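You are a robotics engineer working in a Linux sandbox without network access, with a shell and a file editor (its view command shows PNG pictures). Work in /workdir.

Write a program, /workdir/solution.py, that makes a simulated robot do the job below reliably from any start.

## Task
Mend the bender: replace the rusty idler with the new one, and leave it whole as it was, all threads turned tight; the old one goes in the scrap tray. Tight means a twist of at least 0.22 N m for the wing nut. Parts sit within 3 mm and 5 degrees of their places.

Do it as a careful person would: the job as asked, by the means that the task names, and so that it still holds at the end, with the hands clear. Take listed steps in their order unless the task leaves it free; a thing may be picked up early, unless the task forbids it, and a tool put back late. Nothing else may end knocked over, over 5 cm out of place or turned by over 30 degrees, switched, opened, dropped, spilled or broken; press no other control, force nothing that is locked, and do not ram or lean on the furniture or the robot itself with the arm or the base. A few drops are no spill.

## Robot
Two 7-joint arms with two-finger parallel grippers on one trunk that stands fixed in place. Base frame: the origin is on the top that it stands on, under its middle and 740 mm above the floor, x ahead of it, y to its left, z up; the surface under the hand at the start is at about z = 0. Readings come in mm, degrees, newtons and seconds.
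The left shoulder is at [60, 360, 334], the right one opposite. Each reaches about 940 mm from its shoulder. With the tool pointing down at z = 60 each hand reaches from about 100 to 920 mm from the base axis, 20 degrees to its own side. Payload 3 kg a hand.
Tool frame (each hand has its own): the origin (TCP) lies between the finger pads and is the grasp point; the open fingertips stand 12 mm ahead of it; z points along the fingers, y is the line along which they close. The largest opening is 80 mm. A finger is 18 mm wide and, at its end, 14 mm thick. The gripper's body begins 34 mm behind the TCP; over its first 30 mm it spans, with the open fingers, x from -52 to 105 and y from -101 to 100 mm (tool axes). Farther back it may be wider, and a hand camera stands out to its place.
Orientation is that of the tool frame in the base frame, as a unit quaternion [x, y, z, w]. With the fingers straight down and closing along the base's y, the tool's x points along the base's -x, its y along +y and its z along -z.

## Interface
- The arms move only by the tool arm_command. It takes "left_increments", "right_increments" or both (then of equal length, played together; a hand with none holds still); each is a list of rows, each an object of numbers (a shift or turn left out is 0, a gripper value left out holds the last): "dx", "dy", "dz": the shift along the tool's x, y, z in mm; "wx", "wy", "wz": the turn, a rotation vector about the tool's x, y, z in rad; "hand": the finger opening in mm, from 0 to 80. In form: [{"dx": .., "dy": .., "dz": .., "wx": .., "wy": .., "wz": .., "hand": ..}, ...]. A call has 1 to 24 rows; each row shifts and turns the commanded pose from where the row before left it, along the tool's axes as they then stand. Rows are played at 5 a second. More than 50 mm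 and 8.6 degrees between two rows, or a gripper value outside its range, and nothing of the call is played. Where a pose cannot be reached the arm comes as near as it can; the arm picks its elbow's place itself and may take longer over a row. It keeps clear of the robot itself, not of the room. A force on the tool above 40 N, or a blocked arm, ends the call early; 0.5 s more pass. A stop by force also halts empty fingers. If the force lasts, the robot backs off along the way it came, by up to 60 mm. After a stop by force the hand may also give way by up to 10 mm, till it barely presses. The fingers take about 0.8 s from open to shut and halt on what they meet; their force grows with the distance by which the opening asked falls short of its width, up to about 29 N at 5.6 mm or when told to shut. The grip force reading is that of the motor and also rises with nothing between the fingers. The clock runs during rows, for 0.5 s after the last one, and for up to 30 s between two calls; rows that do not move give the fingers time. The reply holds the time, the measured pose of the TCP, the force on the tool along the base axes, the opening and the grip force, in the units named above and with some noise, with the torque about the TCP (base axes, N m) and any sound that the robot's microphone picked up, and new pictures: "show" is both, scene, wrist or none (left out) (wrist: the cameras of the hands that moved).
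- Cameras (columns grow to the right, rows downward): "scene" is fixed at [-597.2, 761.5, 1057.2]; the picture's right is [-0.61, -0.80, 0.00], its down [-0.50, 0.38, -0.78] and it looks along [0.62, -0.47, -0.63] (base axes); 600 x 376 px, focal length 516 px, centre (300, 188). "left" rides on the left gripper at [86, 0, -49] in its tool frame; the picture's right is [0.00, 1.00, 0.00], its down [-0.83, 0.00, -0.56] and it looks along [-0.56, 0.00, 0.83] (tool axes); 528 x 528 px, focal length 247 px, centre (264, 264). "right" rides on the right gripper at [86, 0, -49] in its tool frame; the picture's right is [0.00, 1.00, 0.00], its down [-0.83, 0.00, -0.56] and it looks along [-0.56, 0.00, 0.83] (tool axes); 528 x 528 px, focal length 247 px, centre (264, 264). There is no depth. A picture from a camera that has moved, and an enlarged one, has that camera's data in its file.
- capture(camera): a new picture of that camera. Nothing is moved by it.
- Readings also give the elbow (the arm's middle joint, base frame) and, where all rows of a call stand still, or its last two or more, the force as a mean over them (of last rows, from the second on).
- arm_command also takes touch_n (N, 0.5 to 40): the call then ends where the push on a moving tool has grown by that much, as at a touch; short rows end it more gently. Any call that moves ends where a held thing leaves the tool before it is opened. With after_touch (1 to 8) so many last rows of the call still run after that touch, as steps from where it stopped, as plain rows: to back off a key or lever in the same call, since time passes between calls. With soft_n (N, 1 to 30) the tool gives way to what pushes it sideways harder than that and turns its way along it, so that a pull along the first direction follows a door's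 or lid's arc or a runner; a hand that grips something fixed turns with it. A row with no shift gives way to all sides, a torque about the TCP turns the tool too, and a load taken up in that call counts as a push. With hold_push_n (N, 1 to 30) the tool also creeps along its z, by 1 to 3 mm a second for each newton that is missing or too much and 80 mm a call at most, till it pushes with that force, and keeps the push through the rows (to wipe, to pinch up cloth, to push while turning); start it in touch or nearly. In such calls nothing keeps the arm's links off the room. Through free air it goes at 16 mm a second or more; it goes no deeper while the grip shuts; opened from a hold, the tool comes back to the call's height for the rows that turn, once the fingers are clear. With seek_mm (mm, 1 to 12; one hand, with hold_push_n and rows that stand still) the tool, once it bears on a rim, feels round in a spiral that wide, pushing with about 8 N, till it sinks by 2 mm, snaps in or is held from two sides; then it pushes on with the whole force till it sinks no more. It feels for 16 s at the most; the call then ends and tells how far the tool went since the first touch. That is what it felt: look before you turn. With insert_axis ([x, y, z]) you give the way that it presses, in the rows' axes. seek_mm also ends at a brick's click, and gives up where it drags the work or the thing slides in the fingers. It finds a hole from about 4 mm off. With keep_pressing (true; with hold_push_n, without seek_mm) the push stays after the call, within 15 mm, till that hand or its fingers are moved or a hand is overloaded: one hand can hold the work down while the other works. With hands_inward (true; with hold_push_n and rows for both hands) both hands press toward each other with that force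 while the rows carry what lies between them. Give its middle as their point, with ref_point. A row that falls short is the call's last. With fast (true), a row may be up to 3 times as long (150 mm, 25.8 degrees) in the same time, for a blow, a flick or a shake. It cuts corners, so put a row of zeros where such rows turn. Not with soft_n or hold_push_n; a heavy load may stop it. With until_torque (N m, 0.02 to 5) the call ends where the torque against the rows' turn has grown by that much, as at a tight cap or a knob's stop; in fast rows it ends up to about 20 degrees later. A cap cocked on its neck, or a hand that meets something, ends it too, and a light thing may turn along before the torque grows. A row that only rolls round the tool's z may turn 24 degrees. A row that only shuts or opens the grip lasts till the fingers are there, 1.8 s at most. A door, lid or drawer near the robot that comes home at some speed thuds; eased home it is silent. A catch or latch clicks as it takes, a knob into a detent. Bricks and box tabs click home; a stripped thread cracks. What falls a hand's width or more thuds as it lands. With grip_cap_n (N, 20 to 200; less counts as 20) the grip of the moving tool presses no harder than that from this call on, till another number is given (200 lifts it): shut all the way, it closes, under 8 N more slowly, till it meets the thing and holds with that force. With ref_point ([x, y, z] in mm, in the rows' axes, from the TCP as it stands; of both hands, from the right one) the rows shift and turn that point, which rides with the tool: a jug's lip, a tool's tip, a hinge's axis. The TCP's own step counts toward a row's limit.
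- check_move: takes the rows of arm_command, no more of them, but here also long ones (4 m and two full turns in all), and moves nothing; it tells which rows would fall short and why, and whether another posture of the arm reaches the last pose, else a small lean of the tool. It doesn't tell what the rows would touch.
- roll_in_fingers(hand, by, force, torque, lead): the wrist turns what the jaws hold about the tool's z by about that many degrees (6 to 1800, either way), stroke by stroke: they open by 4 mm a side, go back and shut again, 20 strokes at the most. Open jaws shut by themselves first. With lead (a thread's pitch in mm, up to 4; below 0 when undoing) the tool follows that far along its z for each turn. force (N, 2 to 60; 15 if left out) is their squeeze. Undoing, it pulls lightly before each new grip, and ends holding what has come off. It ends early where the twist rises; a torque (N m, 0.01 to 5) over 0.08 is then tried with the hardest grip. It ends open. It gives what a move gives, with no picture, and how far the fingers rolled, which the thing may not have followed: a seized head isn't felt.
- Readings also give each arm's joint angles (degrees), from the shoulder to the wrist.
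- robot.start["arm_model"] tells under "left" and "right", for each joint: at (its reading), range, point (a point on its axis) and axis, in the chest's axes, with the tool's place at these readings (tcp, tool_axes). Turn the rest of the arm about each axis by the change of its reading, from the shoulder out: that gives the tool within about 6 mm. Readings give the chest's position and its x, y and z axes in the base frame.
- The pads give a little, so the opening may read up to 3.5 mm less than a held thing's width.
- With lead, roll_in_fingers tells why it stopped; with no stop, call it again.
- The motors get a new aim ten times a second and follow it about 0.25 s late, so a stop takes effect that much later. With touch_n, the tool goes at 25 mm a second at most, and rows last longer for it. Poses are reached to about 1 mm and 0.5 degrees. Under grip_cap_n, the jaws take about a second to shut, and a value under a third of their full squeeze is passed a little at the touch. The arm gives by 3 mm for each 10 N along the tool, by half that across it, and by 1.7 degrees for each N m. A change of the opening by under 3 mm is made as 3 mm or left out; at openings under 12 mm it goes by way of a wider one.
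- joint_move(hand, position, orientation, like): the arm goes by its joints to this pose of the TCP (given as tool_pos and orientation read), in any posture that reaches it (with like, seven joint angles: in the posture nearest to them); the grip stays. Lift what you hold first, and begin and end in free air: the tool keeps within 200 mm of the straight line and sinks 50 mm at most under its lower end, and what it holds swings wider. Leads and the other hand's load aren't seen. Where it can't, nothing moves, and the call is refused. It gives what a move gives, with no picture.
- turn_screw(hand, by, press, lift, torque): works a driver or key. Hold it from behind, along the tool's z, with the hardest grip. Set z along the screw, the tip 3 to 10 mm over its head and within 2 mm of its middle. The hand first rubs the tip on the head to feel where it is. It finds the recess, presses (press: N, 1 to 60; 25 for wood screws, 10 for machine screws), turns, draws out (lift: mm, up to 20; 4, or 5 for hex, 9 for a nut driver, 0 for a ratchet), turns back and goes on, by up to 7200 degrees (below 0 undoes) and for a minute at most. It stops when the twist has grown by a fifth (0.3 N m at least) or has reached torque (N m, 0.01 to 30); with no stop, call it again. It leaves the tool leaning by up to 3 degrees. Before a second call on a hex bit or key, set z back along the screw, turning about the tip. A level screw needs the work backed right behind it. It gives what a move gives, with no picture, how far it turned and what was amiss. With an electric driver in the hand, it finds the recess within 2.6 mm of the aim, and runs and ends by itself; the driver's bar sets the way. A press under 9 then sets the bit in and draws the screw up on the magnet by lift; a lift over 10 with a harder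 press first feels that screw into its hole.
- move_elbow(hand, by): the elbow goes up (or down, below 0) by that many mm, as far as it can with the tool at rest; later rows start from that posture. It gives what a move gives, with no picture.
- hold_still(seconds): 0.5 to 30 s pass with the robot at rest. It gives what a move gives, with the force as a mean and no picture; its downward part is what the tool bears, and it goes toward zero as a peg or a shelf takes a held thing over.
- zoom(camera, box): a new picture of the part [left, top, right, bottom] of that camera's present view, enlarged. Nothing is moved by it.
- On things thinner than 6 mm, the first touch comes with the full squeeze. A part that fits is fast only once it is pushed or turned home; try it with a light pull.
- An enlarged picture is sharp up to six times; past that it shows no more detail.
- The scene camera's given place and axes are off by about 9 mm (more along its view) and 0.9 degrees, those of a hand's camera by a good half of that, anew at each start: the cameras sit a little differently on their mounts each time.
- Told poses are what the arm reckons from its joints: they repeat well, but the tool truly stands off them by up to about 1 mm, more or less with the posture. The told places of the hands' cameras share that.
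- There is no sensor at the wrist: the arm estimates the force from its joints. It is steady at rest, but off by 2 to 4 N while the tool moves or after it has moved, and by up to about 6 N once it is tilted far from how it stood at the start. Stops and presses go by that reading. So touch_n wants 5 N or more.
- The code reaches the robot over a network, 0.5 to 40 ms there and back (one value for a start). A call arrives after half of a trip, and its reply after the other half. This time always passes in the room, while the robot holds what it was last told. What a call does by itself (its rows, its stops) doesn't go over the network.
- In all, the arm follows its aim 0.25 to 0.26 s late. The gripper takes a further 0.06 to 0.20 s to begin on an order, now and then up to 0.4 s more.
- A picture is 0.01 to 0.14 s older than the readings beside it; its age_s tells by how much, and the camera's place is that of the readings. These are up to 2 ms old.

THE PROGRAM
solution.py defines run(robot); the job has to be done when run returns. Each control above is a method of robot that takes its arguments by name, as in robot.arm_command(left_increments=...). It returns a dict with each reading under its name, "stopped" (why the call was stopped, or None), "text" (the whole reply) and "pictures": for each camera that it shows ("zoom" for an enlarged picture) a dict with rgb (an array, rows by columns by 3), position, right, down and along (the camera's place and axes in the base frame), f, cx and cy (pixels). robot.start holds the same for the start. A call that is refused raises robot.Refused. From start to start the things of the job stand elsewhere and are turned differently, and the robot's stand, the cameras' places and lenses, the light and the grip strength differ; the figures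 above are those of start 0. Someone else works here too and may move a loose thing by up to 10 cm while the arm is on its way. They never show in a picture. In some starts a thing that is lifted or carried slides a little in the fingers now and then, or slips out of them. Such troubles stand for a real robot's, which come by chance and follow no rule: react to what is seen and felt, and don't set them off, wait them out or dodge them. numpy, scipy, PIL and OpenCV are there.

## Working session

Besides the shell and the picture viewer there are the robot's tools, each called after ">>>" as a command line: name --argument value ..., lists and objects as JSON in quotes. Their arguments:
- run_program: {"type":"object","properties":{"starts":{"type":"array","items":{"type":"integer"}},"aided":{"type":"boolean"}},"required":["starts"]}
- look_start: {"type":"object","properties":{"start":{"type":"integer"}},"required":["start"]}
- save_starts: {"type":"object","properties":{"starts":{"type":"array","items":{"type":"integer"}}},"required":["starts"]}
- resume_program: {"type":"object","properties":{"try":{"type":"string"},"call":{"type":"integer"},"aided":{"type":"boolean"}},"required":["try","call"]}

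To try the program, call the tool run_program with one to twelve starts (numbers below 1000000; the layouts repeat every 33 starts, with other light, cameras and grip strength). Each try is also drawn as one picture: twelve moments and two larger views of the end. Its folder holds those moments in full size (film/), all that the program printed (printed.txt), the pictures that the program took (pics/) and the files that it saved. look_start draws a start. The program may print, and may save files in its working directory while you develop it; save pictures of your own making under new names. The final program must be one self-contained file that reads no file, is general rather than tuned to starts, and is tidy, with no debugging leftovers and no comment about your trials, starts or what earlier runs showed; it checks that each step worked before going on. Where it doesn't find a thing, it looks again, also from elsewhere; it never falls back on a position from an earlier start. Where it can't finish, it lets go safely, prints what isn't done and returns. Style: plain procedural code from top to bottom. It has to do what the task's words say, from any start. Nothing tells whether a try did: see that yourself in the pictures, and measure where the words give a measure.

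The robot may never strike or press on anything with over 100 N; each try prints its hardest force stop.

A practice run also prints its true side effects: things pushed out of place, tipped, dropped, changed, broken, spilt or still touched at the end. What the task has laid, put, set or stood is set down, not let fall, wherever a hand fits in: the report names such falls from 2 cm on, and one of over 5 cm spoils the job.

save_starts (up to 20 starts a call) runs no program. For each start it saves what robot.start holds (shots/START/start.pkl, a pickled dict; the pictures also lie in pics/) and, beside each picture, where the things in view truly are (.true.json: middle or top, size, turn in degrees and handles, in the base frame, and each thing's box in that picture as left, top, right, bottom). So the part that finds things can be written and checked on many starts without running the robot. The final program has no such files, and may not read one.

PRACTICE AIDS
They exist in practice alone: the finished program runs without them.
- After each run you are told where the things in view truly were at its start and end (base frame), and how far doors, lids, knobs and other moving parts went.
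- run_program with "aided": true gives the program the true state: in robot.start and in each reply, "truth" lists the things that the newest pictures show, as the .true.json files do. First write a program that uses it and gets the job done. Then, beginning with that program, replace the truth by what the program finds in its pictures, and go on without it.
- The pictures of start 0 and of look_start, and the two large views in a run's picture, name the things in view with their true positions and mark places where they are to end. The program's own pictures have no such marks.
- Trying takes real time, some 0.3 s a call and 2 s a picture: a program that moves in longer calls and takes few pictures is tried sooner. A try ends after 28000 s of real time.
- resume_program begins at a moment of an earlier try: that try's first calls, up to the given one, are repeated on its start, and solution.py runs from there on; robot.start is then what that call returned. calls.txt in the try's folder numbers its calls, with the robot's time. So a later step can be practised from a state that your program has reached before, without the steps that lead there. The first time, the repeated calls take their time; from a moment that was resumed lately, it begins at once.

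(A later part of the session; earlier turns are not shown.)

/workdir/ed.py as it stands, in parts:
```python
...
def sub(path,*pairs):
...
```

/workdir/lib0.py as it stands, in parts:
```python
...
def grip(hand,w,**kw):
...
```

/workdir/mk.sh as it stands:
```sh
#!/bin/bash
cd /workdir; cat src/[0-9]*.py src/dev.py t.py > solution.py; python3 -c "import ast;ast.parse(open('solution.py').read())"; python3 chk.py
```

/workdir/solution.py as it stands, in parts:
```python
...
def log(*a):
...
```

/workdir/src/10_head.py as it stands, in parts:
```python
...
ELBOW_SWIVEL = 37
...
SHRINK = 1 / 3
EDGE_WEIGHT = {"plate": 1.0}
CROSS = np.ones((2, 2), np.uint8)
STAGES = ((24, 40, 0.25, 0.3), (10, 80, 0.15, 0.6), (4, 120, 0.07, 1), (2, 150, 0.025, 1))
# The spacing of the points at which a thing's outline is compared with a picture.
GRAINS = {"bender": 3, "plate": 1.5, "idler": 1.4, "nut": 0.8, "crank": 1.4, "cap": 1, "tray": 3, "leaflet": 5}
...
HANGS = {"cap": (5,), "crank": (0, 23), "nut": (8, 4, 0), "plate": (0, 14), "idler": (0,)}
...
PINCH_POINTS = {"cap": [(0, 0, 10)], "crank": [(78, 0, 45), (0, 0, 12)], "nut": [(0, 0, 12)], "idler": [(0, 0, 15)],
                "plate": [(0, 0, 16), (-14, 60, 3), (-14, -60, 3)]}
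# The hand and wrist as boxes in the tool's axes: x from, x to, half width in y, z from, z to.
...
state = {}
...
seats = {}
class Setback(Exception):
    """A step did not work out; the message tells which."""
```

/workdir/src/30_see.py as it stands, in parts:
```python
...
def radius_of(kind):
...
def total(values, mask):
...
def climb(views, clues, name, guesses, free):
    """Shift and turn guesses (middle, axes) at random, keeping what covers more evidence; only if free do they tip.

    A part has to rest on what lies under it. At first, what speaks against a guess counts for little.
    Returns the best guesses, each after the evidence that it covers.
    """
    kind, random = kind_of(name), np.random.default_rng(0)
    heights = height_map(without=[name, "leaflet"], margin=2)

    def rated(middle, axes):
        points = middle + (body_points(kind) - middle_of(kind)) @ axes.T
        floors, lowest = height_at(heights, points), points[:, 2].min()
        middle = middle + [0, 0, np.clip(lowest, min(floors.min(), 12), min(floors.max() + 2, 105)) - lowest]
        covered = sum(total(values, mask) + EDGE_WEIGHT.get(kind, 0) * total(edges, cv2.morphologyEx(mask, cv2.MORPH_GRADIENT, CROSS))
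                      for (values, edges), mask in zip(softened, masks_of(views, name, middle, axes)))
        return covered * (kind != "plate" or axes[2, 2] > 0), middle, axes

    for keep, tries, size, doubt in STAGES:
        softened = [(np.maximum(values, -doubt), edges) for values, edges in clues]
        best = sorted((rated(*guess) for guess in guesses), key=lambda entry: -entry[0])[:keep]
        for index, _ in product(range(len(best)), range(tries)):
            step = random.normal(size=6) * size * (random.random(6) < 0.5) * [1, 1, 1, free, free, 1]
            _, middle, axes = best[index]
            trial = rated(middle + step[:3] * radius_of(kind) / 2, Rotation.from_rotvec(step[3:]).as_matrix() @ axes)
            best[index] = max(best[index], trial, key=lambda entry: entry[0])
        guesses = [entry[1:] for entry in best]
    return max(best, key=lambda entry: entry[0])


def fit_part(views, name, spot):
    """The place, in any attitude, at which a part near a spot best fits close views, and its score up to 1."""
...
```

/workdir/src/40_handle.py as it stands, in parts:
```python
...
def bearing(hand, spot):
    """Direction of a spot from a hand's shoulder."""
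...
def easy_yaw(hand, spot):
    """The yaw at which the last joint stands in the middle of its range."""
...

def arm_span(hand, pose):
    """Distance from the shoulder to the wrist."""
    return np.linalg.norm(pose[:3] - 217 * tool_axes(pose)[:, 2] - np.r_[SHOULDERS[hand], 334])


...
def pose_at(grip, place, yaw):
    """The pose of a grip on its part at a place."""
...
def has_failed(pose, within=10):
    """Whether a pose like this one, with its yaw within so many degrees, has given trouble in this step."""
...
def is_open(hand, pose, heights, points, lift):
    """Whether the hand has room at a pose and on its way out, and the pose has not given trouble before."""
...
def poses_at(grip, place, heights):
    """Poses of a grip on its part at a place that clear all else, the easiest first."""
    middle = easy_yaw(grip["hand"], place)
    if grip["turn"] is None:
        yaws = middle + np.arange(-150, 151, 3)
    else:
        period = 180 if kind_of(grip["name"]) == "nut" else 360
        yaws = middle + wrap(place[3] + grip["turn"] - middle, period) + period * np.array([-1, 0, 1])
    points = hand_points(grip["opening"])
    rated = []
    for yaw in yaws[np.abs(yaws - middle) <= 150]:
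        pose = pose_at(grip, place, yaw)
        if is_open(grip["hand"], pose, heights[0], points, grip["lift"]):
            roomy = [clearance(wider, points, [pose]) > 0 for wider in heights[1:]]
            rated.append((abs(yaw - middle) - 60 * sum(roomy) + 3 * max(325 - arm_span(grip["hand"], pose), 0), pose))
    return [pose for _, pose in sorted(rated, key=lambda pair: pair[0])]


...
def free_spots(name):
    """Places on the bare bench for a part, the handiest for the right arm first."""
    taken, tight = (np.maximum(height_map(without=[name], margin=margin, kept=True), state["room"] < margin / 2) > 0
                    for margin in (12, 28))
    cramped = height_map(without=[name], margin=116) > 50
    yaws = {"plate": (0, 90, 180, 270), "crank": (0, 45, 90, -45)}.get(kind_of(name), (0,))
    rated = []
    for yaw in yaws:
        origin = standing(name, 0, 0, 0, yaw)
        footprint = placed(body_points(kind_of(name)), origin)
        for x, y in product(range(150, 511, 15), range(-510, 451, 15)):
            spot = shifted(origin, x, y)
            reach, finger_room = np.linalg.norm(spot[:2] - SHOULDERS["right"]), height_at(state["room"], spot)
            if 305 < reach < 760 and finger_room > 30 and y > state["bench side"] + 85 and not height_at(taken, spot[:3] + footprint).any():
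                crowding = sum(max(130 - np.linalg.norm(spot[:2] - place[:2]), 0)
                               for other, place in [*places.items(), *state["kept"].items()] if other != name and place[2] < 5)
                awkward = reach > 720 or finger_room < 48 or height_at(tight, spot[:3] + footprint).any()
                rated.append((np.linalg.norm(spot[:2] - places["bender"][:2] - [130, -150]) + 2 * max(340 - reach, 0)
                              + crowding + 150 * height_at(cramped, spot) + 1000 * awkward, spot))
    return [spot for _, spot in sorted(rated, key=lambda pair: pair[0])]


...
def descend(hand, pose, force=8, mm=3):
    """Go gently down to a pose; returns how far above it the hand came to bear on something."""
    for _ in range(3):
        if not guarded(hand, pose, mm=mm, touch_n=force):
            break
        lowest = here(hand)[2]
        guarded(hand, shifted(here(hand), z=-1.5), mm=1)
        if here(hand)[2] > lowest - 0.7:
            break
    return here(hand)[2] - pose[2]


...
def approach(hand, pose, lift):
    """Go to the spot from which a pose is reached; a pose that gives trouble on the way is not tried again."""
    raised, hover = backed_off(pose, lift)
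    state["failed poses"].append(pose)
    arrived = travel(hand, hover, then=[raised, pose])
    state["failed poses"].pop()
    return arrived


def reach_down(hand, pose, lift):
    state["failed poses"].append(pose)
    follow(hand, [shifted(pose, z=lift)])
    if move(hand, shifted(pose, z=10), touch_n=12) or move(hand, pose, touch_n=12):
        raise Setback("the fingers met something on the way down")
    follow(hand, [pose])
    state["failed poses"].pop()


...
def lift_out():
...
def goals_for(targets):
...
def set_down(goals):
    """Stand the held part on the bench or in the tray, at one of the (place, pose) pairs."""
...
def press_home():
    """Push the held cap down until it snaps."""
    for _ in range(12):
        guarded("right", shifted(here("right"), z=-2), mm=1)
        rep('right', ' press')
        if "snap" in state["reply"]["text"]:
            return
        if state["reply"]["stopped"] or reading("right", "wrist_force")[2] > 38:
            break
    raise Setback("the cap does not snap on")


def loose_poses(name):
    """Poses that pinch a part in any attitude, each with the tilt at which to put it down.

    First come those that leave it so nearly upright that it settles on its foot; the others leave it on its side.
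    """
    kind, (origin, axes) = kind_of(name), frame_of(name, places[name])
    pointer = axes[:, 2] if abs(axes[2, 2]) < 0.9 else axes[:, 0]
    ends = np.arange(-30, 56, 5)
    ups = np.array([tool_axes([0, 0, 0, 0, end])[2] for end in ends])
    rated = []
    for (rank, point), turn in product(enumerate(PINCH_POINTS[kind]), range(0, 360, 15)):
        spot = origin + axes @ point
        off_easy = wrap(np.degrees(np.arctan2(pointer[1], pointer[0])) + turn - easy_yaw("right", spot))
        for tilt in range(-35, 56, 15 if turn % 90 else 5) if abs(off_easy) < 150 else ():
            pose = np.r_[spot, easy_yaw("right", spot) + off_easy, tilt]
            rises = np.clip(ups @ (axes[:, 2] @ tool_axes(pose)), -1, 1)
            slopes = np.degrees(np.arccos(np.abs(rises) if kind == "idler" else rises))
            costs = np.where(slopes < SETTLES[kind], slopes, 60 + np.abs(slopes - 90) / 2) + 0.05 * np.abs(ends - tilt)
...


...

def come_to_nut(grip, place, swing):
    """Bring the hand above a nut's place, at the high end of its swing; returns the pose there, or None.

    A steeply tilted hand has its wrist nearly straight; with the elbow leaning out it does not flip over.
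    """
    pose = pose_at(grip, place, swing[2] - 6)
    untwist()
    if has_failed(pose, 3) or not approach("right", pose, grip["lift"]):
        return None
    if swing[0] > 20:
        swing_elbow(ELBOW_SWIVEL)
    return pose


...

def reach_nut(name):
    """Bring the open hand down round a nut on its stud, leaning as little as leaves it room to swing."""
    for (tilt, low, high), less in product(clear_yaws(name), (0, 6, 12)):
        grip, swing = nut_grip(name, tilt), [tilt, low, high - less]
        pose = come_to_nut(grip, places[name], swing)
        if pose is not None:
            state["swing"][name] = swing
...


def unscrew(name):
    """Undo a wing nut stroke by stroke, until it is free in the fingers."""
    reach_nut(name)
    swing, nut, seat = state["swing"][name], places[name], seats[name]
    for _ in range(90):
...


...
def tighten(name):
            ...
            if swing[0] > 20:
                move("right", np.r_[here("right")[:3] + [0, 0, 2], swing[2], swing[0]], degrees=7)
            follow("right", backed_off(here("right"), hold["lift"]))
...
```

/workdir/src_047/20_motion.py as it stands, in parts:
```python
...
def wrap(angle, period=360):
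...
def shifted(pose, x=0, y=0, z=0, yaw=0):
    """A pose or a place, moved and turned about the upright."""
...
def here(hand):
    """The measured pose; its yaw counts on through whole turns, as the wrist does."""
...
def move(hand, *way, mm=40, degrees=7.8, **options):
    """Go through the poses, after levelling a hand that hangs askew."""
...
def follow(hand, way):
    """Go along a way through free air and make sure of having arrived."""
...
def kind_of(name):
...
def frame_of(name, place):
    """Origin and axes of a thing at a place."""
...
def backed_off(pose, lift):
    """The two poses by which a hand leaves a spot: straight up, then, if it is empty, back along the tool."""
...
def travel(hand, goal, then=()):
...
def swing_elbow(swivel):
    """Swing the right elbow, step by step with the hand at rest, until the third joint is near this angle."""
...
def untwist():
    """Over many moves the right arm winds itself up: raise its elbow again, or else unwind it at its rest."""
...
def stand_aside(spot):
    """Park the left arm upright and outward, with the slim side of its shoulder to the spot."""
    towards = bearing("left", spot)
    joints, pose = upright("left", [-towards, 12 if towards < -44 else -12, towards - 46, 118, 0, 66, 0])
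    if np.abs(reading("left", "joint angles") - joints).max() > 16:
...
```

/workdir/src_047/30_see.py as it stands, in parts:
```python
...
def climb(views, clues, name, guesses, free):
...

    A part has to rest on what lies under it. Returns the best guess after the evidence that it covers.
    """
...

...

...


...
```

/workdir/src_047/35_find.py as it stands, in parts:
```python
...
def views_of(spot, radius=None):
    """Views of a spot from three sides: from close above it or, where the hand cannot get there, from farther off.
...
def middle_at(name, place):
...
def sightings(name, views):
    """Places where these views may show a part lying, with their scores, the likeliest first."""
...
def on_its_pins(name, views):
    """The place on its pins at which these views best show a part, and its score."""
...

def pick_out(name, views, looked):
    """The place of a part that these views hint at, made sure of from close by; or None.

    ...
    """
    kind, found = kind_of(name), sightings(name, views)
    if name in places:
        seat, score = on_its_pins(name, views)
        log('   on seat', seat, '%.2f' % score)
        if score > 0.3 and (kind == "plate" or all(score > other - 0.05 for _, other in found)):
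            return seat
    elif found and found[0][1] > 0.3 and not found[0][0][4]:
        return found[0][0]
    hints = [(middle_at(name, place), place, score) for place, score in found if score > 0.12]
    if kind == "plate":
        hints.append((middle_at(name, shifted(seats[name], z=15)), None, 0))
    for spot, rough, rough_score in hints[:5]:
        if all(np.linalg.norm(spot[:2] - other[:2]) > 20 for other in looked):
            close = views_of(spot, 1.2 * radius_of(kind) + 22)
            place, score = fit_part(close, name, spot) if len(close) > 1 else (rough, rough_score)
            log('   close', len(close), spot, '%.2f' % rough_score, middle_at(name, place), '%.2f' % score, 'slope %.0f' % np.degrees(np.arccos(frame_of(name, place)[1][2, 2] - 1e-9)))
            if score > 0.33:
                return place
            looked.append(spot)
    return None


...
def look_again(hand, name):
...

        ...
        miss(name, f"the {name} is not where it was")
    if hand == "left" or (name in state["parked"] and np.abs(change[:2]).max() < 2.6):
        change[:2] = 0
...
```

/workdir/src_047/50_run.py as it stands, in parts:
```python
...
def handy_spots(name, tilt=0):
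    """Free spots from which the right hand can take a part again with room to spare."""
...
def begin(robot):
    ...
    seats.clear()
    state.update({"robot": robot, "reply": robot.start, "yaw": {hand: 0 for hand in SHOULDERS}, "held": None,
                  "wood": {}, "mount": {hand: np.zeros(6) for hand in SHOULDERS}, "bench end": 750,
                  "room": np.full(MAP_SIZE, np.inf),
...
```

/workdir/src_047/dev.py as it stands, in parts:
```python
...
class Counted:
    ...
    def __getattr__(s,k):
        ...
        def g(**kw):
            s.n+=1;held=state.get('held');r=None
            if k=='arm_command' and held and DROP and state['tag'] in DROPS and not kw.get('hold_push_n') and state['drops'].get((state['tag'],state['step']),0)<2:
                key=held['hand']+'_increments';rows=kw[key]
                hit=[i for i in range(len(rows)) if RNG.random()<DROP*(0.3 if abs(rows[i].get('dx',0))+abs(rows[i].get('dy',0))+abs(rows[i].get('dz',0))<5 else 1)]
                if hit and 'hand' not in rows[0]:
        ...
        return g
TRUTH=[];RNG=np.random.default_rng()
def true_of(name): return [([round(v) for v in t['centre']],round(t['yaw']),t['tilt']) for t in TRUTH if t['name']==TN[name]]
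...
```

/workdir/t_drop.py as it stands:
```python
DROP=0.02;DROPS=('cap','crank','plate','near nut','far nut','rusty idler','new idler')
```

```bash
cd /workdir; grep -h "snap" runs/047_start239/log.txt | cut -c1-30,170-330 | head -3; python3 - <<'E'
from ed import sub
sub('src/10_head.py',('''EDGE_WEIGHT = {"plate": 1.0}
CROSS = np.ones((2, 2), np.uint8)
STAGES = ((24, 40, 0.25, 0.3), (10, 80, 0.15, 0.6), (4, 120, 0.07, 1), (2, 150, 0.025, 1))
''',''),('"plate": [(0, 0, 16),','"plate": [(0, 0, 17),'))
sub('src/30_see.py',('''        covered = sum(total(values, mask) + EDGE_WEIGHT.get(kind, 0) * total(edges, cv2.morphologyEx(mask, cv2.MORPH_GRADIENT, CROSS))
''','''        covered = sum(total(values, mask) + 1.3 * total(edges, cv2.morphologyEx(mask, cv2.MORPH_GRADIENT, np.ones((2, 2))))
'''),('in STAGES:','in ((24, 40, 0.25, 0.3), (10, 80, 0.15, 0.6), (4, 120, 0.07, 1), (2, 150, 0.025, 1)):'),
('Returns the best guesses, each after the evidence that it covers.','Returns the best guess after the evidence that it covers.'))
sub('src/20_motion.py',('''    towards = bearing("left", spot)
''','''    towards = min(bearing("left", spot), 25)
'''),('''        here(hand)
        if state["reply"]["stopped"]:''','''        state["last sound"] = [state["last sound"], *re.findall(r"heard: (.*)", state["reply"]["text"])][-1]
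        here(hand)
        if state["reply"]["stopped"]:'''))
sub('src/50_run.py',('"held": None,\n','"held": None,\n                  "last sound": "",'),('"last sound": "",                  "wood"','"last sound": "", "wood"'))
sub('src/40_handle.py',('''        if "snap" in state["reply"]["text"]:''','''        if "snap" in state["last sound"]:'''),
('''                move("right", np.r_[here("right")[:3] + [0, 0, 2], swing[2], swing[0]], degrees=7)''','''                move("right", np.r_[here("right")[:3] + [0, 0, 2], swing[2] - 6, swing[0]], degrees=7)'''),
('''    """Go to the spot from which a pose is reached; a pose that gives trouble on the way is not tried again."""
    raised, hover = backed_off(pose, lift)
    state["failed poses"].append(pose)
    arrived = travel(hand, hover, then=[raised, pose])
    state["failed poses"].pop()
    return arrived
''','''    """Go to the spot from which a pose is reached; a pose that gives trouble on the way is not tried again.

    A hand that is wound far clockwise and tilted has its wrist nearly straight; with the elbow leaning out it does not flip over.
    """
    raised, hover = backed_off(pose, lift)
    state["failed poses"].append(pose)
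    arrived = travel(hand, hover, then=[raised, pose])
    state["failed poses"].pop()
    if arrived and hand == "right" and pose[3] < easy_yaw(hand, pose) - 150:
        swing_elbow(ELBOW_SWIVEL)
    return arrived
'''),
('''def come_to_nut(grip, place, swing):
    """Bring the hand above a nut's place, at the high end of its swing; returns the pose there, or None.

    A steeply tilted hand has its wrist nearly straight; with the elbow leaning out it does not flip over.
    """
    pose = pose_at(grip, place, swing[2] - 6)
    untwist()
    if has_failed(pose, 3) or not approach("right", pose, grip["lift"]):
        return None
    if swing[0] > 20:
        swing_elbow(ELBOW_SWIVEL)
    return pose
''','''def come_to_nut(grip, place, swing):
    """Bring the hand above a nut's place, at the high end of its swing; returns the pose there, or None."""
    pose = pose_at(grip, place, swing[2] - 6)
    untwist()
    return pose if not has_failed(pose, 3) and approach("right", pose, grip["lift"]) else None
'''),
('''def arm_span(''','''def can_wind(hand, spot, yaw, tilt):
    """Whether the wrist can give a hand this yaw; tilted, it can be wound farther clockwise."""
    return (-200 if tilt > 25 and hand == "right" else -150) <= yaw - easy_yaw(hand, spot) <= 150


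def arm_span('''),
('''        yaws = middle + np.arange(-150, 151, 3)''','''        yaws = middle + np.arange(-198, 151, 3)'''),
('''    for yaw in yaws[np.abs(yaws - middle) <= 150]:
        pose = pose_at(grip, place, yaw)
        if is_open(''','''    for yaw in yaws:
        pose = pose_at(grip, place, yaw)
        if can_wind(grip["hand"], place, yaw, grip["tilt"]) and is_open('''),
('''        off_easy = wrap(np.degrees(np.arctan2(pointer[1], pointer[0])) + turn - easy_yaw("right", spot))
        for tilt in range(-35, 56, 15 if turn % 90 else 5) if abs(off_easy) < 150 else ():
            pose = np.r_[spot, easy_yaw("right", spot) + off_easy, tilt]
''','''        off_easy = wrap(np.degrees(np.arctan2(pointer[1], pointer[0])) + turn - easy_yaw("right", spot) + 25) - 25
        for tilt in range(-35, 56, 15 if turn % 90 else 5):
            pose = np.r_[spot, easy_yaw("right", spot) + off_easy, tilt]
            if not can_wind("right", spot, *pose[3:]):
                continue
'''),
('''    if move(hand, shifted(pose, z=10), touch_n=12) or move(hand, pose, touch_n=12):
        raise Setback("the fingers met something on the way down")
    follow(hand, [pose])
''','''    stopped = move(hand, shifted(pose, z=10), touch_n=12) or move(hand, pose, touch_n=12)
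    if stopped and here(hand)[2] > pose[2] + 4:
        raise Setback("the fingers met something on the way down")
    follow(hand, [shifted(here(hand), z=1) if stopped else pose])
'''))
sub('src/35_find.py',('np.abs(change[:2]).max() < 2.6','np.abs(change[:2]).max() < 4'),
('''def pick_out(name, views, looked):''','''def look_closely(name, spot):
    """The place of a part near a spot from close views, and its score; None where the hand gets no such views."""
    kind = kind_of(name)
    for _ in range(3):
        close = views_of(spot, 1.2 * radius_of(kind) + 22)
        if len(close) < 2:
            return None
        (place, score), aim = fit_part(close, name, spot), spot
        spot = middle_at(name, place)
        log('   close', len(close), aim, spot, '%.2f' % score, 'slope %.0f' % np.degrees(np.arccos(frame_of(name, place)[1][2, 2] - 1e-9)))
        if score < 0.15 or np.linalg.norm(spot - aim) < 0.3 * radius_of(kind) + 14:
            break
    if name in places and np.abs(place[:3] - seats[name][:3])[:2].max() < 4 and np.abs(place[4:]).max() < 9:
        seat, _ = on_its_pins(name, close)
        place = place if seat is None else seat
    return place, score


def pick_out(name, views, looked):'''),
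('''    kind, found = kind_of(name), sightings(name, views)
    if name in places:
        seat, score = on_its_pins(name, views)
        log('   on seat', seat, '%.2f' % score)
        if score > 0.3 and (kind == "plate" or all(score > other - 0.05 for _, other in found)):
            return seat
    elif found and found[0][1] > 0.3 and not found[0][0][4]:
        return found[0][0]
    hints = [(middle_at(name, place), place, score) for place, score in found if score > 0.12]
    if kind == "plate":
        hints.append((middle_at(name, shifted(seats[name], z=15)), None, 0))
    for spot, rough, rough_score in hints[:5]:
        if all(np.linalg.norm(spot[:2] - other[:2]) > 20 for other in looked):
            close = views_of(spot, 1.2 * radius_of(kind) + 22)
            place, score = fit_part(close, name, spot) if len(close) > 1 else (rough, rough_score)
            log('   close', len(close), spot, '%.2f' % rough_score, middle_at(name, place), '%.2f' % score, 'slope %.0f' % np.degrees(np.arccos(frame_of(name, place)[1][2, 2] - 1e-9)))
            if score > 0.33:
                return place
            looked.append(spot)
    return None
''','''    kind, hints = kind_of(name), [hint for hint in sightings(name, views) if hint[1] > 0.12][:5]
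    if name in places:
        seat, score = on_its_pins(name, views)
        log('   on seat', seat, '%.2f' % score)
        if score > 0.3 and (kind == "plate" or all(score > other - 0.05 for _, other in hints)):
            return seat
        hints = sorted([*hints, (shifted(seats[name], z=max(HANGS[kind])), score)], key=lambda pair: -pair[1])
    elif hints and hints[0][1] > 0.3 and not hints[0][0][4]:
        return hints[0][0]
    for hint in hints:
        spot = middle_at(name, hint[0])
        if all(np.linalg.norm(spot[:2] - other[:2]) > 20 for other in looked):
            log('   hint', spot, '%.2f' % hint[1])
            place, score = look_closely(name, spot) or hint
            if score > 0.36:
                return place
            looked.append(spot)
    return None
'''))
sub('src/50_run.py',('''        unscrew(name)
        lift_out()
        set_down(goals_for(handy_spots(name, state["swing"][name][0])))''','''        reach_nut(name)
        spots = handy_spots(name, state["swing"][name][0])
        unscrew(name)
        lift_out()
        set_down(goals_for(spots))'''))
sub('src/40_handle.py',('''    reach_nut(name)
    swing, nut, seat = state''','''    swing, nut, seat = state'''))
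E
grep -n '"last sound"' src/50_run.py; ./res.sh t_job.py -; python3 chk.py solution.py
```

```text
 seek 1551 [136.9 148.8  99.  from two side ['the right tool went since the first touch: [1.9, -2.4, -9.7]', 'heard: snap']
SETBACK the cap does not snap 
 press 1658 [136.6 149.3  98.9
196:                  "last sound": "", "wood": {}, "mount": {hand: np.zeros(6) for hand in SHOULDERS}, "bench end": 750,
```

```bash
cd /workdir; python3 - <<'E'
from ed import sub
sub('src/dev.py',("RNG.random()<DROP*(","RNG.random()<DROP*(2.5 if kind_of(held['name']) in('plate','nut') else 1)*("),("state['step']),0)<2","state['step']),0)<MAXDROP"),("TRUTH=[];","MAXDROP=1;TRUTH=[];"))
E
echo "DROP=0.014;DROPS=('cap','crank','plate','near nut','far nut','rusty idler','new idler')" > t_drop.py; ./res.sh t_drop.py -
```

```text
(no output)
```

>>> run_program --starts '[243,246,247,231,232,233,236,237,209,215,220,226]' --aided true

```text
start 243: the program ran to its end; ended at 1880 s after 1220 calls; force stops 4, the hardest at 72 N; side effects: none; picture: runs/048_start243/film.png
truly, at the start (base frame, mm): idler middle [106.0, 192.0, 31.0], turned -90.0 degrees; idler middle [29.0, 167.0, 15.0], turned 19.0 degrees; top plate middle [122.0, 150.0, 57.0], turned -90.0 degrees; crank middle [175.0, 150.0, 100.0], turned 0.0 degrees; wing nut middle [120.0, 242.0, 65.0], turned -90.0 degrees; wing nut middle [120.0, 58.0, 65.0], turned -90.0 degrees; shaft cap middle [137.0, 150.0, 102.0], turned -90.0 degrees; rusty idler middle [106.0, 108.0, 31.0], turned -90.0 degrees; scrap tray top [160.0, -170.0, 4.0], turned -90.0 degrees; rolled hoop middle [460.0, -310.0, 10.0], turned -90.0 degrees; rolled hoop middle [440.0, -150.0, 10.0], turned -90.0 degrees;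 leaflet middle [332.0, 469.0, 133.0], turned -109.0 degrees; scrap tray middle [160.0, -170.0, 15.0], turned -90.0 degrees
truly, at the end (base frame, mm): idler middle [106.0, 192.0, 31.0], turned -90.0 degrees; idler middle [29.0, 167.0, 15.0], turned 19.0 degrees; drive roller middle [264.0, 28.0, 43.0], turned -92.0 degrees; top plate middle [250.0, 28.0, 40.0], turned -86.0 degrees; crank middle [392.0, -45.0, 30.0], turned 44.0 degrees; wing nut middle [181.0, -15.0, 12.0], turned 130.0 degrees; wing nut middle [330.0, -150.0, 12.0], turned 68.0 degrees; shaft cap middle [361.0, 89.0, 10.0], turned -115.0 degrees; rusty idler middle [106.0, 108.0, 31.0], turned -90.0 degrees; scrap tray top [160.0, -170.0, 4.0], turned -90.0 degrees; leaflet middle [332.0, 469.0, 133.0], turned -109.0 degrees
the crank slipped out of the fingers
the crank slipped out of the fingers
the near nut slipped out of the fingers
the fingers did not close on the near nut
the near nut slipped out of the fingers
the far nut slipped out of the fingers
the plate slipped in the fingers
the plate slipped in the fingers
the right hand did not get through: stopped in row 12 (right hand): the force on the tool passed its limit at 52 N (the readings are from after the stop); the commanded pose is now the measured one
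the right hand did not get through: stopped in row 5 (right hand): the force on the tool passed its limit at 72 N (the readings are from after the stop); the commanded pose is now the measured one
the fingers met something on the way down
the fingers met something on the way down
the fingers met something on the way down
the fingers met something on the way down
the fingers met something on the way down
the fingers met something on the way down
the fingers met something on the way down
the fingers met something on the way down
the right hand did not get through: stopped in row 1 (right hand): the force on the tool passed its limit at 51 N (the readings are from after the stop); the commanded pose is now the measured one
Not done: take off the top plate

start 246: the program ran to its end; ended at 1993 s after 1860 calls; force stops 0; side effects: none; picture: runs/048_start246/film.png
truly, at the start (base frame, mm): idler middle [106.0, 192.0, 31.0], turned -90.0 degrees; idler middle [166.0, 401.0, 15.0], turned -87.0 degrees; top plate middle [122.0, 150.0, 57.0], turned -90.0 degrees; crank middle [175.0, 150.0, 100.0], turned 0.0 degrees; wing nut middle [120.0, 242.0, 65.0], turned -90.0 degrees; wing nut middle [120.0, 58.0, 65.0], turned -90.0 degrees; shaft cap middle [137.0, 150.0, 102.0], turned -90.0 degrees; rusty idler middle [106.0, 108.0, 31.0], turned -90.0 degrees; leaflet middle [408.0, 394.0, 133.0], turned -81.0 degrees; rolled hoop middle [460.0, -310.0, 10.0], turned -90.0 degrees; rolled hoop middle [440.0, -150.0, 10.0], turned -90.0 degrees; scrap tray middle [160.0, -170.0, 15.0], turned -90.0 degrees
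truly, at the end (base frame, mm): idler middle [106.0, 192.0, 31.0], turned -90.0 degrees; idler middle [166.0, 401.0, 15.0], turned -87.0 degrees; drive roller middle [136.0, 150.0, 59.0], turned -90.0 degrees; top plate middle [286.0, -1.0, 10.0], turned -90.0 degrees; crank middle [449.0, 61.0, 30.0], turned 0.0 degrees; wing nut middle [180.0, -14.0, 12.0], turned 71.0 degrees; wing nut middle [330.0, -150.0, 12.0], turned 98.0 degrees; shaft cap middle [361.0, -75.0, 10.0], turned -129.0 degrees; rusty idler middle [133.0, -129.0, 24.0], turned 2.0 degrees; scrap tray top [160.0, -170.0, 4.0], turned -90.0 degrees; leaflet middle [408.0, 394.0, 133.0], turned -81.0 degrees
the rusty idler slipped out of the fingers
the rusty idler slipped out of the fingers
no grip reaches the fallen rusty idler
no grip reaches the fallen rusty idler
the rusty idler is not to be seen
no grip reaches the fallen rusty idler
no grip reaches the fallen rusty idler
no grip reaches the fallen rusty idler
no grip reaches the fallen rusty idler
no grip reaches the fallen rusty idler
Not done: put the rusty idler in the scrap tray

start 247: the program ran to its end; ended at 3547 s after 3052 calls; force stops 1, the hardest at 40 N; side effects: none; picture: runs/048_start247/film.png
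truly, at the start (base frame, mm): idler middle [106.0, 192.0, 31.0], turned -90.0 degrees; top plate middle [122.0, 150.0, 57.0], turned -90.0 degrees; crank middle [175.0, 150.0, 100.0], turned 0.0 degrees; wing nut middle [120.0, 242.0, 65.0], turned -90.0 degrees; wing nut middle [120.0, 58.0, 65.0], turned -90.0 degrees; shaft cap middle [137.0, 150.0, 102.0], turned -90.0 degrees; rusty idler middle [106.0, 108.0, 31.0], turned -90.0 degrees; scrap tray top [160.0, -170.0, 4.0], turned -90.0 degrees; leaflet middle [385.0, 409.0, 133.0], turned -85.0 degrees; rolled hoop middle [460.0, -310.0, 10.0], turned -90.0 degrees; rolled hoop middle [440.0, -150.0, 10.0], turned -90.0 degrees; scrap tray middle [160.0, -170.0, 15.0], turned -90.0 degrees
truly, at the end (base frame, mm): idler middle [106.0, 192.0, 31.0], turned -90.0 degrees; idler middle [106.0, 108.0, 31.0], turned -103.0 degrees; drive roller middle [137.0, 150.0, 59.0], turned -91.0 degrees; top plate middle [122.0, 150.0, 57.0], turned -90.0 degrees; crank middle [176.0, 149.0, 100.0], turned -1.0 degrees; wing nut middle [120.0, 242.0, 65.0], turned 128.0 degrees; wing nut middle [120.0, 58.0, 65.0], turned -109.0 degrees; shaft cap middle [367.0, -108.0, 10.0], turned -122.0 degrees; rusty idler middle [175.0, -150.0, 19.0], turned -59.0 degrees; scrap tray top [160.0, -170.0, 4.0], turned -90.0 degrees; leaflet middle [427.0, 410.0, 133.0], turned -82.0 degrees
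the near nut slipped out of the fingers
the far nut slipped out of the fingers
the plate slipped out of the fingers
the new idler slipped out of the fingers
the plate does not come free
the far nut slipped out of the fingers
the near nut slipped out of the fingers
the cap is not where it was
the fingers did not close on the cap
the fingers did not close on the cap
the cap is not to be seen
the fingers did not close on the cap
the fingers did not close on the cap
the cap is not to be seen
the fingers did not close on the cap
the fingers did not close on the cap
the cap is not to be seen
Not done: press on the cap

start 231: the program ran to its end; ended at 2739 s after 1804 calls; force stops 0; side effects: none; picture: runs/048_start231/film.png
truly, at the start (base frame, mm): idler middle [106.0, 192.0, 31.0], turned -90.0 degrees; idler middle [232.0, 94.0, 15.0], turned -100.0 degrees; top plate middle [122.0, 150.0, 57.0], turned -90.0 degrees; crank middle [175.0, 150.0, 100.0], turned 0.0 degrees; wing nut middle [120.0, 242.0, 65.0], turned -90.0 degrees; wing nut middle [120.0, 58.0, 65.0], turned -90.0 degrees; shaft cap middle [137.0, 150.0, 102.0], turned -90.0 degrees; rusty idler middle [106.0, 108.0, 31.0], turned -90.0 degrees; scrap tray top [160.0, -170.0, 4.0], turned -90.0 degrees; rolled hoop middle [460.0, -310.0, 10.0], turned -90.0 degrees; rolled hoop middle [440.0, -150.0, 10.0], turned -90.0 degrees; leaflet middle [429.0, 367.0, 133.0], turned -84.0 degrees; scrap tray middle [160.0, -170.0, 15.0], turned -90.0 degrees
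truly, at the end (base frame, mm): idler middle [106.0, 192.0, 31.0], turned -90.0 degrees; idler middle [106.0, 108.0, 31.0], turned -144.0 degrees; drive roller middle [136.0, 150.0, 59.0], turned -92.0 degrees; top plate middle [121.0, 150.0, 57.0], turned -90.0 degrees; crank middle [175.0, 150.0, 101.0], turned -2.0 degrees; wing nut middle [120.0, 242.0, 65.0], turned -66.0 degrees; wing nut middle [120.0, 58.0, 65.0], turned -133.0 degrees; shaft cap middle [137.0, 150.0, 102.0], turned -63.0 degrees; rusty idler middle [175.0, -151.0, 19.0], turned -154.0 degrees; scrap tray top [160.0, -170.0, 4.0], turned -90.0 degrees; leaflet middle [429.0, 368.0, 133.0], turned -84.0 degrees
the cap slipped out of the fingers
the crank slipped out of the fingers
the near nut slipped out of the fingers
the far nut slipped out of the fingers
the plate slipped out of the fingers
the plate slipped out of the fingers
the fingers did not close on the plate
the far nut slipped out of the fingers
no way leads to a place for the far nut
no way leads to a place for the far nut
the near nut slipped out of the fingers
the cap does not come free
all done

start 232: the program ran to its end; ended at 2138 s after 2560 calls; force stops 0; side effects: none; picture: runs/048_start232/film.png
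truly, at the start (base frame, mm): idler middle [106.0, 192.0, 31.0], turned -90.0 degrees; top plate middle [122.0, 150.0, 57.0], turned -90.0 degrees; crank middle [175.0, 150.0, 100.0], turned 0.0 degrees; wing nut middle [120.0, 58.0, 65.0], turned -90.0 degrees; shaft cap middle [137.0, 150.0, 102.0], turned -90.0 degrees; rusty idler middle [106.0, 108.0, 31.0], turned -90.0 degrees; scrap tray top [160.0, -170.0, 4.0], turned -90.0 degrees; rolled hoop middle [460.0, -310.0, 10.0], turned -90.0 degrees; rolled hoop middle [440.0, -150.0, 10.0], turned -90.0 degrees; leaflet middle [441.0, 410.0, 133.0], turned -87.0 degrees; scrap tray middle [160.0, -170.0, 15.0], turned -90.0 degrees
truly, at the end (base frame, mm): idler middle [106.0, 192.0, 31.0], turned -90.0 degrees; idler middle [106.0, 108.0, 31.0], turned -132.0 degrees; top plate middle [122.0, 150.0, 57.0], turned -90.0 degrees; crank middle [303.0, -14.0, 30.0], turned 0.0 degrees; wing nut middle [120.0, 58.0, 65.0], turned 68.0 degrees; shaft cap middle [360.0, -75.0, 10.0], turned -128.0 degrees; rusty idler middle [173.0, -151.0, 19.0], turned -157.0 degrees; scrap tray top [160.0, -170.0, 4.0], turned -90.0 degrees; scrap tray middle [160.0, -170.0, 15.0], turned -90.0 degrees; rolled hoop middle [440.0, -150.0, 10.0], turned -90.0 degrees; leaflet middle [441.0, 410.0, 133.0], turned -87.0 degrees; rolled hoop middle [460.0, -310.0, 10.0], turned -90.0 degrees
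the near nut slipped out of the fingers
the new idler slipped out of the fingers
the far nut slipped out of the fingers
the fingers did not close on the near nut
the near nut slipped out of the fingers
the crank is not where it was
no grip reaches the crank
the right hand gets no view of the bench
the right hand gets no view of the bench
the right hand gets no view of the bench
the right hand gets no view of the bench
the right hand gets no view of the bench
the right hand gets no view of the bench
the right hand gets no view of the bench
the right hand gets no view of the bench
Not done: fit the crank
the right hand gets no view of the bench
the right hand gets no view of the bench
the right hand gets no view of the bench
the right hand gets no view of the bench
the right hand gets no view of the bench
the right hand gets no view of the bench
the right hand gets no view of the bench
the right hand gets no view of the bench
the right hand gets no view of the bench
the right hand gets no view of the bench

start 233: the program ran to its end; ended at 1047 s after 510 calls; force stops 1, the hardest at 46 N; side effects: none; picture: runs/048_start233/film.png
truly, at the start (base frame, mm): idler middle [156.0, 142.0, 31.0], turned -90.0 degrees; idler middle [218.0, 300.0, 15.0], turned -11.0 degrees; top plate middle [172.0, 100.0, 57.0], turned -90.0 degrees; crank middle [225.0, 100.0, 100.0], turned 0.0 degrees; wing nut middle [170.0, 192.0, 65.0], turned -90.0 degrees; wing nut middle [170.0, 8.0, 65.0], turned -90.0 degrees; shaft cap middle [187.0, 100.0, 102.0], turned -90.0 degrees; rusty idler middle [156.0, 58.0, 31.0], turned -90.0 degrees; leaflet middle [389.0, 169.0, 133.0], turned -90.0 degrees; rolled hoop middle [490.0, -200.0, 10.0], turned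 -90.0 degrees
truly, at the end (base frame, mm): idler middle [156.0, 142.0, 31.0], turned -90.0 degrees; idler middle [218.0, 300.0, 15.0], turned -11.0 degrees; drive roller middle [186.0, 100.0, 59.0], turned -91.0 degrees; top plate middle [172.0, 100.0, 57.0], turned -90.0 degrees; crank middle [428.0, -465.0, 30.0], turned -21.0 degrees; wing nut middle [170.0, 192.0, 65.0], turned -90.0 degrees; wing nut middle [304.0, -74.0, 12.0], turned -37.0 degrees; shaft cap middle [270.0, -76.0, 10.0], turned -130.0 degrees; rusty idler middle [156.0, 58.0, 31.0], turned -90.0 degrees; scrap tray top [210.0, -220.0, 4.0], turned -90.0 degrees; leaflet middle [389.0, 169.0, 133.0], turned -90.0 degrees
the crank does not come free
the near nut slipped out of the fingers
no grip reaches the near nut
no grip reaches the near nut
no grip reaches the near nut
no grip reaches the near nut
no grip reaches the near nut
no grip reaches the near nut
no grip reaches the near nut
no grip reaches the near nut
no grip reaches the near nut
Not done: undo the near wing nut

start 236: the program ran to its end; ended at 2234 s after 1614 calls; force stops 4, the hardest at 166 N; side effects: none; picture: runs/048_start236/film.png
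truly, at the start (base frame, mm): crank middle [175.0, 150.0, 100.0], turned 0.0 degrees; leaflet middle [409.0, 412.0, 133.0], turned -93.0 degrees; rolled hoop middle [460.0, -310.0, 10.0], turned -90.0 degrees; rolled hoop middle [440.0, -150.0, 10.0], turned -90.0 degrees
truly, at the end (base frame, mm): idler middle [106.0, 192.0, 31.0], turned -90.0 degrees; idler middle [235.0, 164.0, 15.0], turned -132.0 degrees; drive roller middle [261.0, 36.0, 43.0], turned -174.0 degrees; top plate middle [296.0, -22.0, 9.0], turned 18.0 degrees; crank middle [391.0, -44.0, 30.0], turned 46.0 degrees; wing nut middle [330.0, 149.0, 12.0], turned 160.0 degrees; wing nut middle [329.0, -151.0, 12.0], turned 33.0 degrees; shaft cap middle [360.0, 75.0, 10.0], turned -116.0 degrees; rusty idler middle [106.0, 108.0, 31.0], turned -90.0 degrees; scrap tray top [160.0, -170.0, 4.0], turned -90.0 degrees; leaflet middle [409.0, 412.0, 133.0], turned -93.0 degrees
the near nut slipped in the fingers
the far nut slipped out of the fingers
no way leads to a place for the far nut
no way leads to a place for the far nut
no way leads to a place for the far nut
the fingers did not close on the far nut
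the plate slipped in the fingers
the right hand did not get through: stopped in row 12 (right hand): the force on the tool passed its limit at 91 N (the readings are from after the stop); the commanded pose is now the measured one
the right hand did not get through: stopped in row 15 (right hand): the force on the tool passed its limit at 89 N (the readings are from after the stop); the commanded pose is now the measured one
the right hand did not get through: stopped in row 5 (right hand): the force on the tool passed its limit at 166 N (the readings are from after the stop); the commanded pose is now the measured one
the fingers met something on the way down
the fingers met something on the way down
the fingers met something on the way down
no way leads to a place for the plate
the right hand did not get through: stopped in row 1 (right hand): the force on the tool passed its limit at 46 N (the readings are from after the stop); the commanded pose is now the measured one
no way leads to a place for the plate
no way leads to a place for the plate
no way leads to a place for the plate
the fingers did not close on the plate
the fingers did not close on the plate
the fingers did not close on the plate
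the fingers did not close on the plate
Not done: take off the top plate

start 237: the program ran to its end; ended at 2219 s after 1461 calls; force stops 1, the hardest at 40 N; side effects: none; picture: runs/048_start237/film.png
truly, at the start (base frame, mm): idler middle [156.0, 142.0, 31.0], turned -90.0 degrees; idler middle [283.0, 94.0, 15.0], turned 53.0 degrees; top plate middle [172.0, 100.0, 57.0], turned -90.0 degrees; crank middle [225.0, 100.0, 100.0], turned 0.0 degrees; wing nut middle [170.0, 192.0, 65.0], turned -90.0 degrees; wing nut middle [170.0, 8.0, 65.0], turned -90.0 degrees; shaft cap middle [187.0, 100.0, 102.0], turned -90.0 degrees; rusty idler middle [156.0, 58.0, 31.0], turned -90.0 degrees; leaflet middle [473.0, 189.0, 133.0], turned -95.0 degrees; rolled hoop middle [490.0, -200.0, 10.0], turned -90.0 degrees; rolled hoop middle [510.0, -360.0, 10.0], turned -90.0 degrees
truly, at the end (base frame, mm): idler middle [156.0, 142.0, 31.0], turned -90.0 degrees; idler middle [156.0, 58.0, 31.0], turned 8.0 degrees; drive roller middle [186.0, 100.0, 59.0], turned -86.0 degrees; top plate middle [288.0, -107.0, 10.0], turned -1.0 degrees; crank middle [405.0, -227.0, 30.0], turned 90.0 degrees; wing nut middle [300.0, -10.0, 12.0], turned -122.0 degrees; wing nut middle [398.0, -377.0, 12.0], turned 47.0 degrees; shaft cap middle [290.0, -41.0, 10.0], turned -146.0 degrees; rusty idler middle [225.0, -201.0, 19.0], turned 128.0 degrees; scrap tray top [210.0, -222.0, 4.0], turned -90.0 degrees; leaflet middle [480.0, 190.0, 133.0], turned -94.0 degrees
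the near nut slipped out of the fingers
the far nut slipped out of the fingers
the plate slipped out of the fingers
the plate slipped out of the fingers
the plate slipped out of the fingers
the plate slipped out of the fingers
the rusty idler slipped out of the fingers
the new idler is not where it was
the new idler slipped out of the fingers
the plate slipped out of the fingers
the fingers met something on the way down
the fingers met something on the way down
the fingers met something on the way down
the fingers met something on the way down
the fingers met something on the way down
the fingers met something on the way down
the fingers met something on the way down
the fingers met something on the way down
the fingers met something on the way down
Not done: fit the top plate

start 209: the program ran to its end; ended at 2029 s after 1182 calls; force stops 0; side effects: none; picture: runs/048_start209/film.png
truly, at the start (base frame, mm): idler middle [156.0, 142.0, 31.0], turned -90.0 degrees; idler middle [181.0, 350.0, 15.0], turned -37.0 degrees; top plate middle [172.0, 100.0, 57.0], turned -90.0 degrees; crank middle [225.0, 100.0, 100.0], turned 0.0 degrees; wing nut middle [170.0, 192.0, 65.0], turned -90.0 degrees; wing nut middle [170.0, 8.0, 65.0], turned -90.0 degrees; shaft cap middle [187.0, 100.0, 102.0], turned -90.0 degrees; rusty idler middle [156.0, 58.0, 31.0], turned -90.0 degrees; scrap tray top [210.0, -220.0, 4.0], turned -90.0 degrees; leaflet middle [445.0, 361.0, 133.0], turned -88.0 degrees; rolled hoop middle [510.0, -360.0, 10.0], turned -90.0 degrees; rolled hoop middle [490.0, -200.0, 10.0], turned -90.0 degrees
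truly, at the end (base frame, mm): idler middle [156.0, 142.0, 31.0], turned -90.0 degrees; idler middle [156.0, 58.0, 31.0], turned -83.0 degrees; drive roller middle [186.0, 100.0, 59.0], turned -90.0 degrees; top plate middle [172.0, 101.0, 57.0], turned -90.0 degrees; crank middle [450.0, 31.0, 30.0], turned 1.0 degrees; wing nut middle [215.0, 11.0, 26.0], turned -40.0 degrees; wing nut middle [435.0, -90.0, 12.0], turned 113.0 degrees; shaft cap middle [283.0, -165.0, 10.0], turned -12.0 degrees; rusty idler middle [226.0, -199.0, 19.0], turned 66.0 degrees; scrap tray top [210.0, -220.0, 4.0], turned -90.0 degrees; leaflet middle [445.0, 361.0, 133.0], turned -88.0 degrees
the near nut slipped out of the fingers
the far nut slipped out of the fingers
the rusty idler slipped out of the fingers
the fingers did not close on the rusty idler
the new idler slipped out of the fingers
the fingers met something on the way down
the fingers met something on the way down
the new idler slipped out of the fingers
the new idler slipped out of the fingers
the far nut slipped out of the fingers
no grip reaches the far nut
no grip reaches the far nut
no grip reaches the far nut
no grip reaches the far nut
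no grip reaches the far nut
no grip reaches the far nut
no grip reaches the far nut
no grip reaches the far nut
no grip reaches the far nut
Not done: tighten the far wing nut

start 215: the program ran to its end; ended at 1937 s after 1187 calls; force stops 3, the hardest at 50 N; side effects: none; picture: runs/048_start215/film.png
truly, at the start (base frame, mm): idler middle [156.0, 42.0, 31.0], turned -90.0 degrees; idler middle [102.0, 223.0, 15.0], turned -9.0 degrees; top plate middle [172.0, 0.0, 57.0], turned -90.0 degrees; crank middle [225.0, 0.0, 100.0], turned 0.0 degrees; wing nut middle [170.0, 92.0, 65.0], turned -90.0 degrees; wing nut middle [170.0, -92.0, 65.0], turned -90.0 degrees; shaft cap middle [187.0, 0.0, 102.0], turned -90.0 degrees; rusty idler middle [156.0, -42.0, 31.0], turned -90.0 degrees; leaflet middle [458.0, 242.0, 133.0], turned -105.0 degrees; rolled hoop middle [490.0, -300.0, 10.0], turned -90.0 degrees; rolled hoop middle [510.0, -460.0, 10.0], turned -90.0 degrees
truly, at the end (base frame, mm): idler middle [156.0, 42.0, 31.0], turned -90.0 degrees; idler middle [156.0, -42.0, 31.0], turned -30.0 degrees; drive roller middle [186.0, 0.0, 59.0], turned -91.0 degrees; top plate middle [171.0, -1.0, 57.0], turned -90.0 degrees; crank middle [225.0, -1.0, 101.0], turned -1.0 degrees; wing nut middle [170.0, 92.0, 65.0], turned -169.0 degrees; wing nut middle [170.0, -92.0, 65.0], turned -48.0 degrees; shaft cap middle [186.0, 0.0, 101.0], turned 174.0 degrees; leaflet middle [458.0, 242.0, 133.0], turned -105.0 degrees
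the near nut slipped out of the fingers
the far nut slipped out of the fingers
the far nut is not between the fingers
the rusty idler slipped in the fingers
the rusty idler does not come free
the rusty idler does not come free
the rusty idler does not come free
the fingers did not close on the far nut
the near nut slipped out of the fingers
the crank slipped out of the fingers
the cap slipped out of the fingers
all done

start 220: the program ran to its end; ended at 2333 s after 1593 calls; force stops 0; side effects: none; picture: runs/048_start220/film.png
truly, at the start (base frame, mm): idler middle [106.0, 192.0, 31.0], turned -90.0 degrees; idler middle [0.0, 214.0, 15.0], turned -154.0 degrees; top plate middle [122.0, 150.0, 57.0], turned -90.0 degrees; crank middle [175.0, 150.0, 100.0], turned 0.0 degrees; wing nut middle [120.0, 242.0, 65.0], turned -90.0 degrees; wing nut middle [120.0, 58.0, 65.0], turned -90.0 degrees; shaft cap middle [137.0, 150.0, 102.0], turned -90.0 degrees; rusty idler middle [106.0, 108.0, 31.0], turned -90.0 degrees; scrap tray top [160.0, -170.0, 4.0], turned -90.0 degrees; leaflet middle [347.0, 470.0, 133.0], turned -100.0 degrees; rolled hoop middle [460.0, -310.0, 10.0], turned -90.0 degrees; rolled hoop middle [440.0, -150.0, 10.0], turned -90.0 degrees
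truly, at the end (base frame, mm): idler middle [106.0, 192.0, 31.0], turned -90.0 degrees; idler middle [106.0, 108.0, 31.0], turned -160.0 degrees; drive roller middle [137.0, 150.0, 59.0], turned -91.0 degrees; top plate middle [122.0, 149.0, 57.0], turned -90.0 degrees; crank middle [176.0, 149.0, 100.0], turned -1.0 degrees; wing nut middle [120.0, 242.0, 65.0], turned -51.0 degrees; wing nut middle [120.0, 58.0, 65.0], turned -107.0 degrees; shaft cap middle [137.0, 150.0, 102.0], turned -98.0 degrees; rusty idler middle [176.0, -149.0, 19.0], turned -158.0 degrees; scrap tray top [160.0, -170.0, 4.0], turned -90.0 degrees; leaflet middle [347.0, 470.0, 133.0], turned -100.0 degrees
the near nut slipped out of the fingers
the plate slipped out of the fingers
the plate slipped out of the fingers
the far nut is not where it was
the fingers did not close on the far nut
the far nut slipped out of the fingers
the near nut slipped out of the fingers
the cap does not snap on
all done

start 226: the program ran to its end; ended at 1680 s after 1083 calls; force stops 7, the hardest at 62 N; side effects: none; picture: runs/048_start226/film.png
truly, at the start (base frame, mm): idler middle [106.0, 192.0, 31.0], turned -90.0 degrees; idler middle [10.0, 149.0, 15.0], turned -163.0 degrees; top plate middle [122.0, 150.0, 57.0], turned -90.0 degrees; crank middle [175.0, 150.0, 100.0], turned 0.0 degrees; wing nut middle [120.0, 242.0, 65.0], turned -90.0 degrees; wing nut middle [120.0, 58.0, 65.0], turned -90.0 degrees; shaft cap middle [137.0, 150.0, 102.0], turned -90.0 degrees; rusty idler middle [106.0, 108.0, 31.0], turned -90.0 degrees; scrap tray top [160.0, -170.0, 4.0], turned -90.0 degrees; rolled hoop middle [460.0, -310.0, 10.0], turned -90.0 degrees;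 leaflet middle [429.0, 397.0, 133.0], turned -86.0 degrees; rolled hoop middle [440.0, -150.0, 10.0], turned -90.0 degrees; scrap tray middle [160.0, -170.0, 15.0], turned -90.0 degrees
truly, at the end (base frame, mm): idler middle [106.0, 192.0, 31.0], turned -90.0 degrees; idler middle [10.0, 149.0, 15.0], turned -163.0 degrees; drive roller middle [351.0, -289.0, 43.0], turned -95.0 degrees; top plate middle [341.0, -300.0, 40.0], turned -43.0 degrees; crank middle [452.0, 60.0, 30.0], turned 21.0 degrees; wing nut middle [334.0, -152.0, 12.0], turned 111.0 degrees; wing nut middle [300.0, 165.0, 12.0], turned -40.0 degrees; shaft cap middle [360.0, -76.0, 10.0], turned -134.0 degrees; rusty idler middle [106.0, 108.0, 31.0], turned -90.0 degrees; scrap tray top [160.0, -170.0, 4.0], turned -90.0 degrees; leaflet middle [429.0, 397.0, 133.0], turned -86.0 degrees
the near nut slipped out of the fingers
the far nut slipped out of the fingers
the plate slipped in the fingers
the right hand did not get through: stopped in row 4 (right hand): the force on the tool passed its limit at 52 N (the readings are from after the stop); the commanded pose is now the measured one
the right hand did not get through: stopped in row 18 (right hand): the force on the tool passed its limit at 62 N (the readings are from after the stop); the commanded pose is now the measured one
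the right hand did not get through: stopped in row 16 (right hand): the force on the tool passed its limit at 52 N (the readings are from after the stop); the commanded pose is now the measured one
the fingers met something on the way down
the fingers met something on the way down
the fingers met something on the way down
the fingers met something on the way down
the fingers met something on the way down
the fingers met something on the way down
the fingers met something on the way down
the fingers met something on the way down
the fingers met something on the way down
Not done: take off the top plate
```

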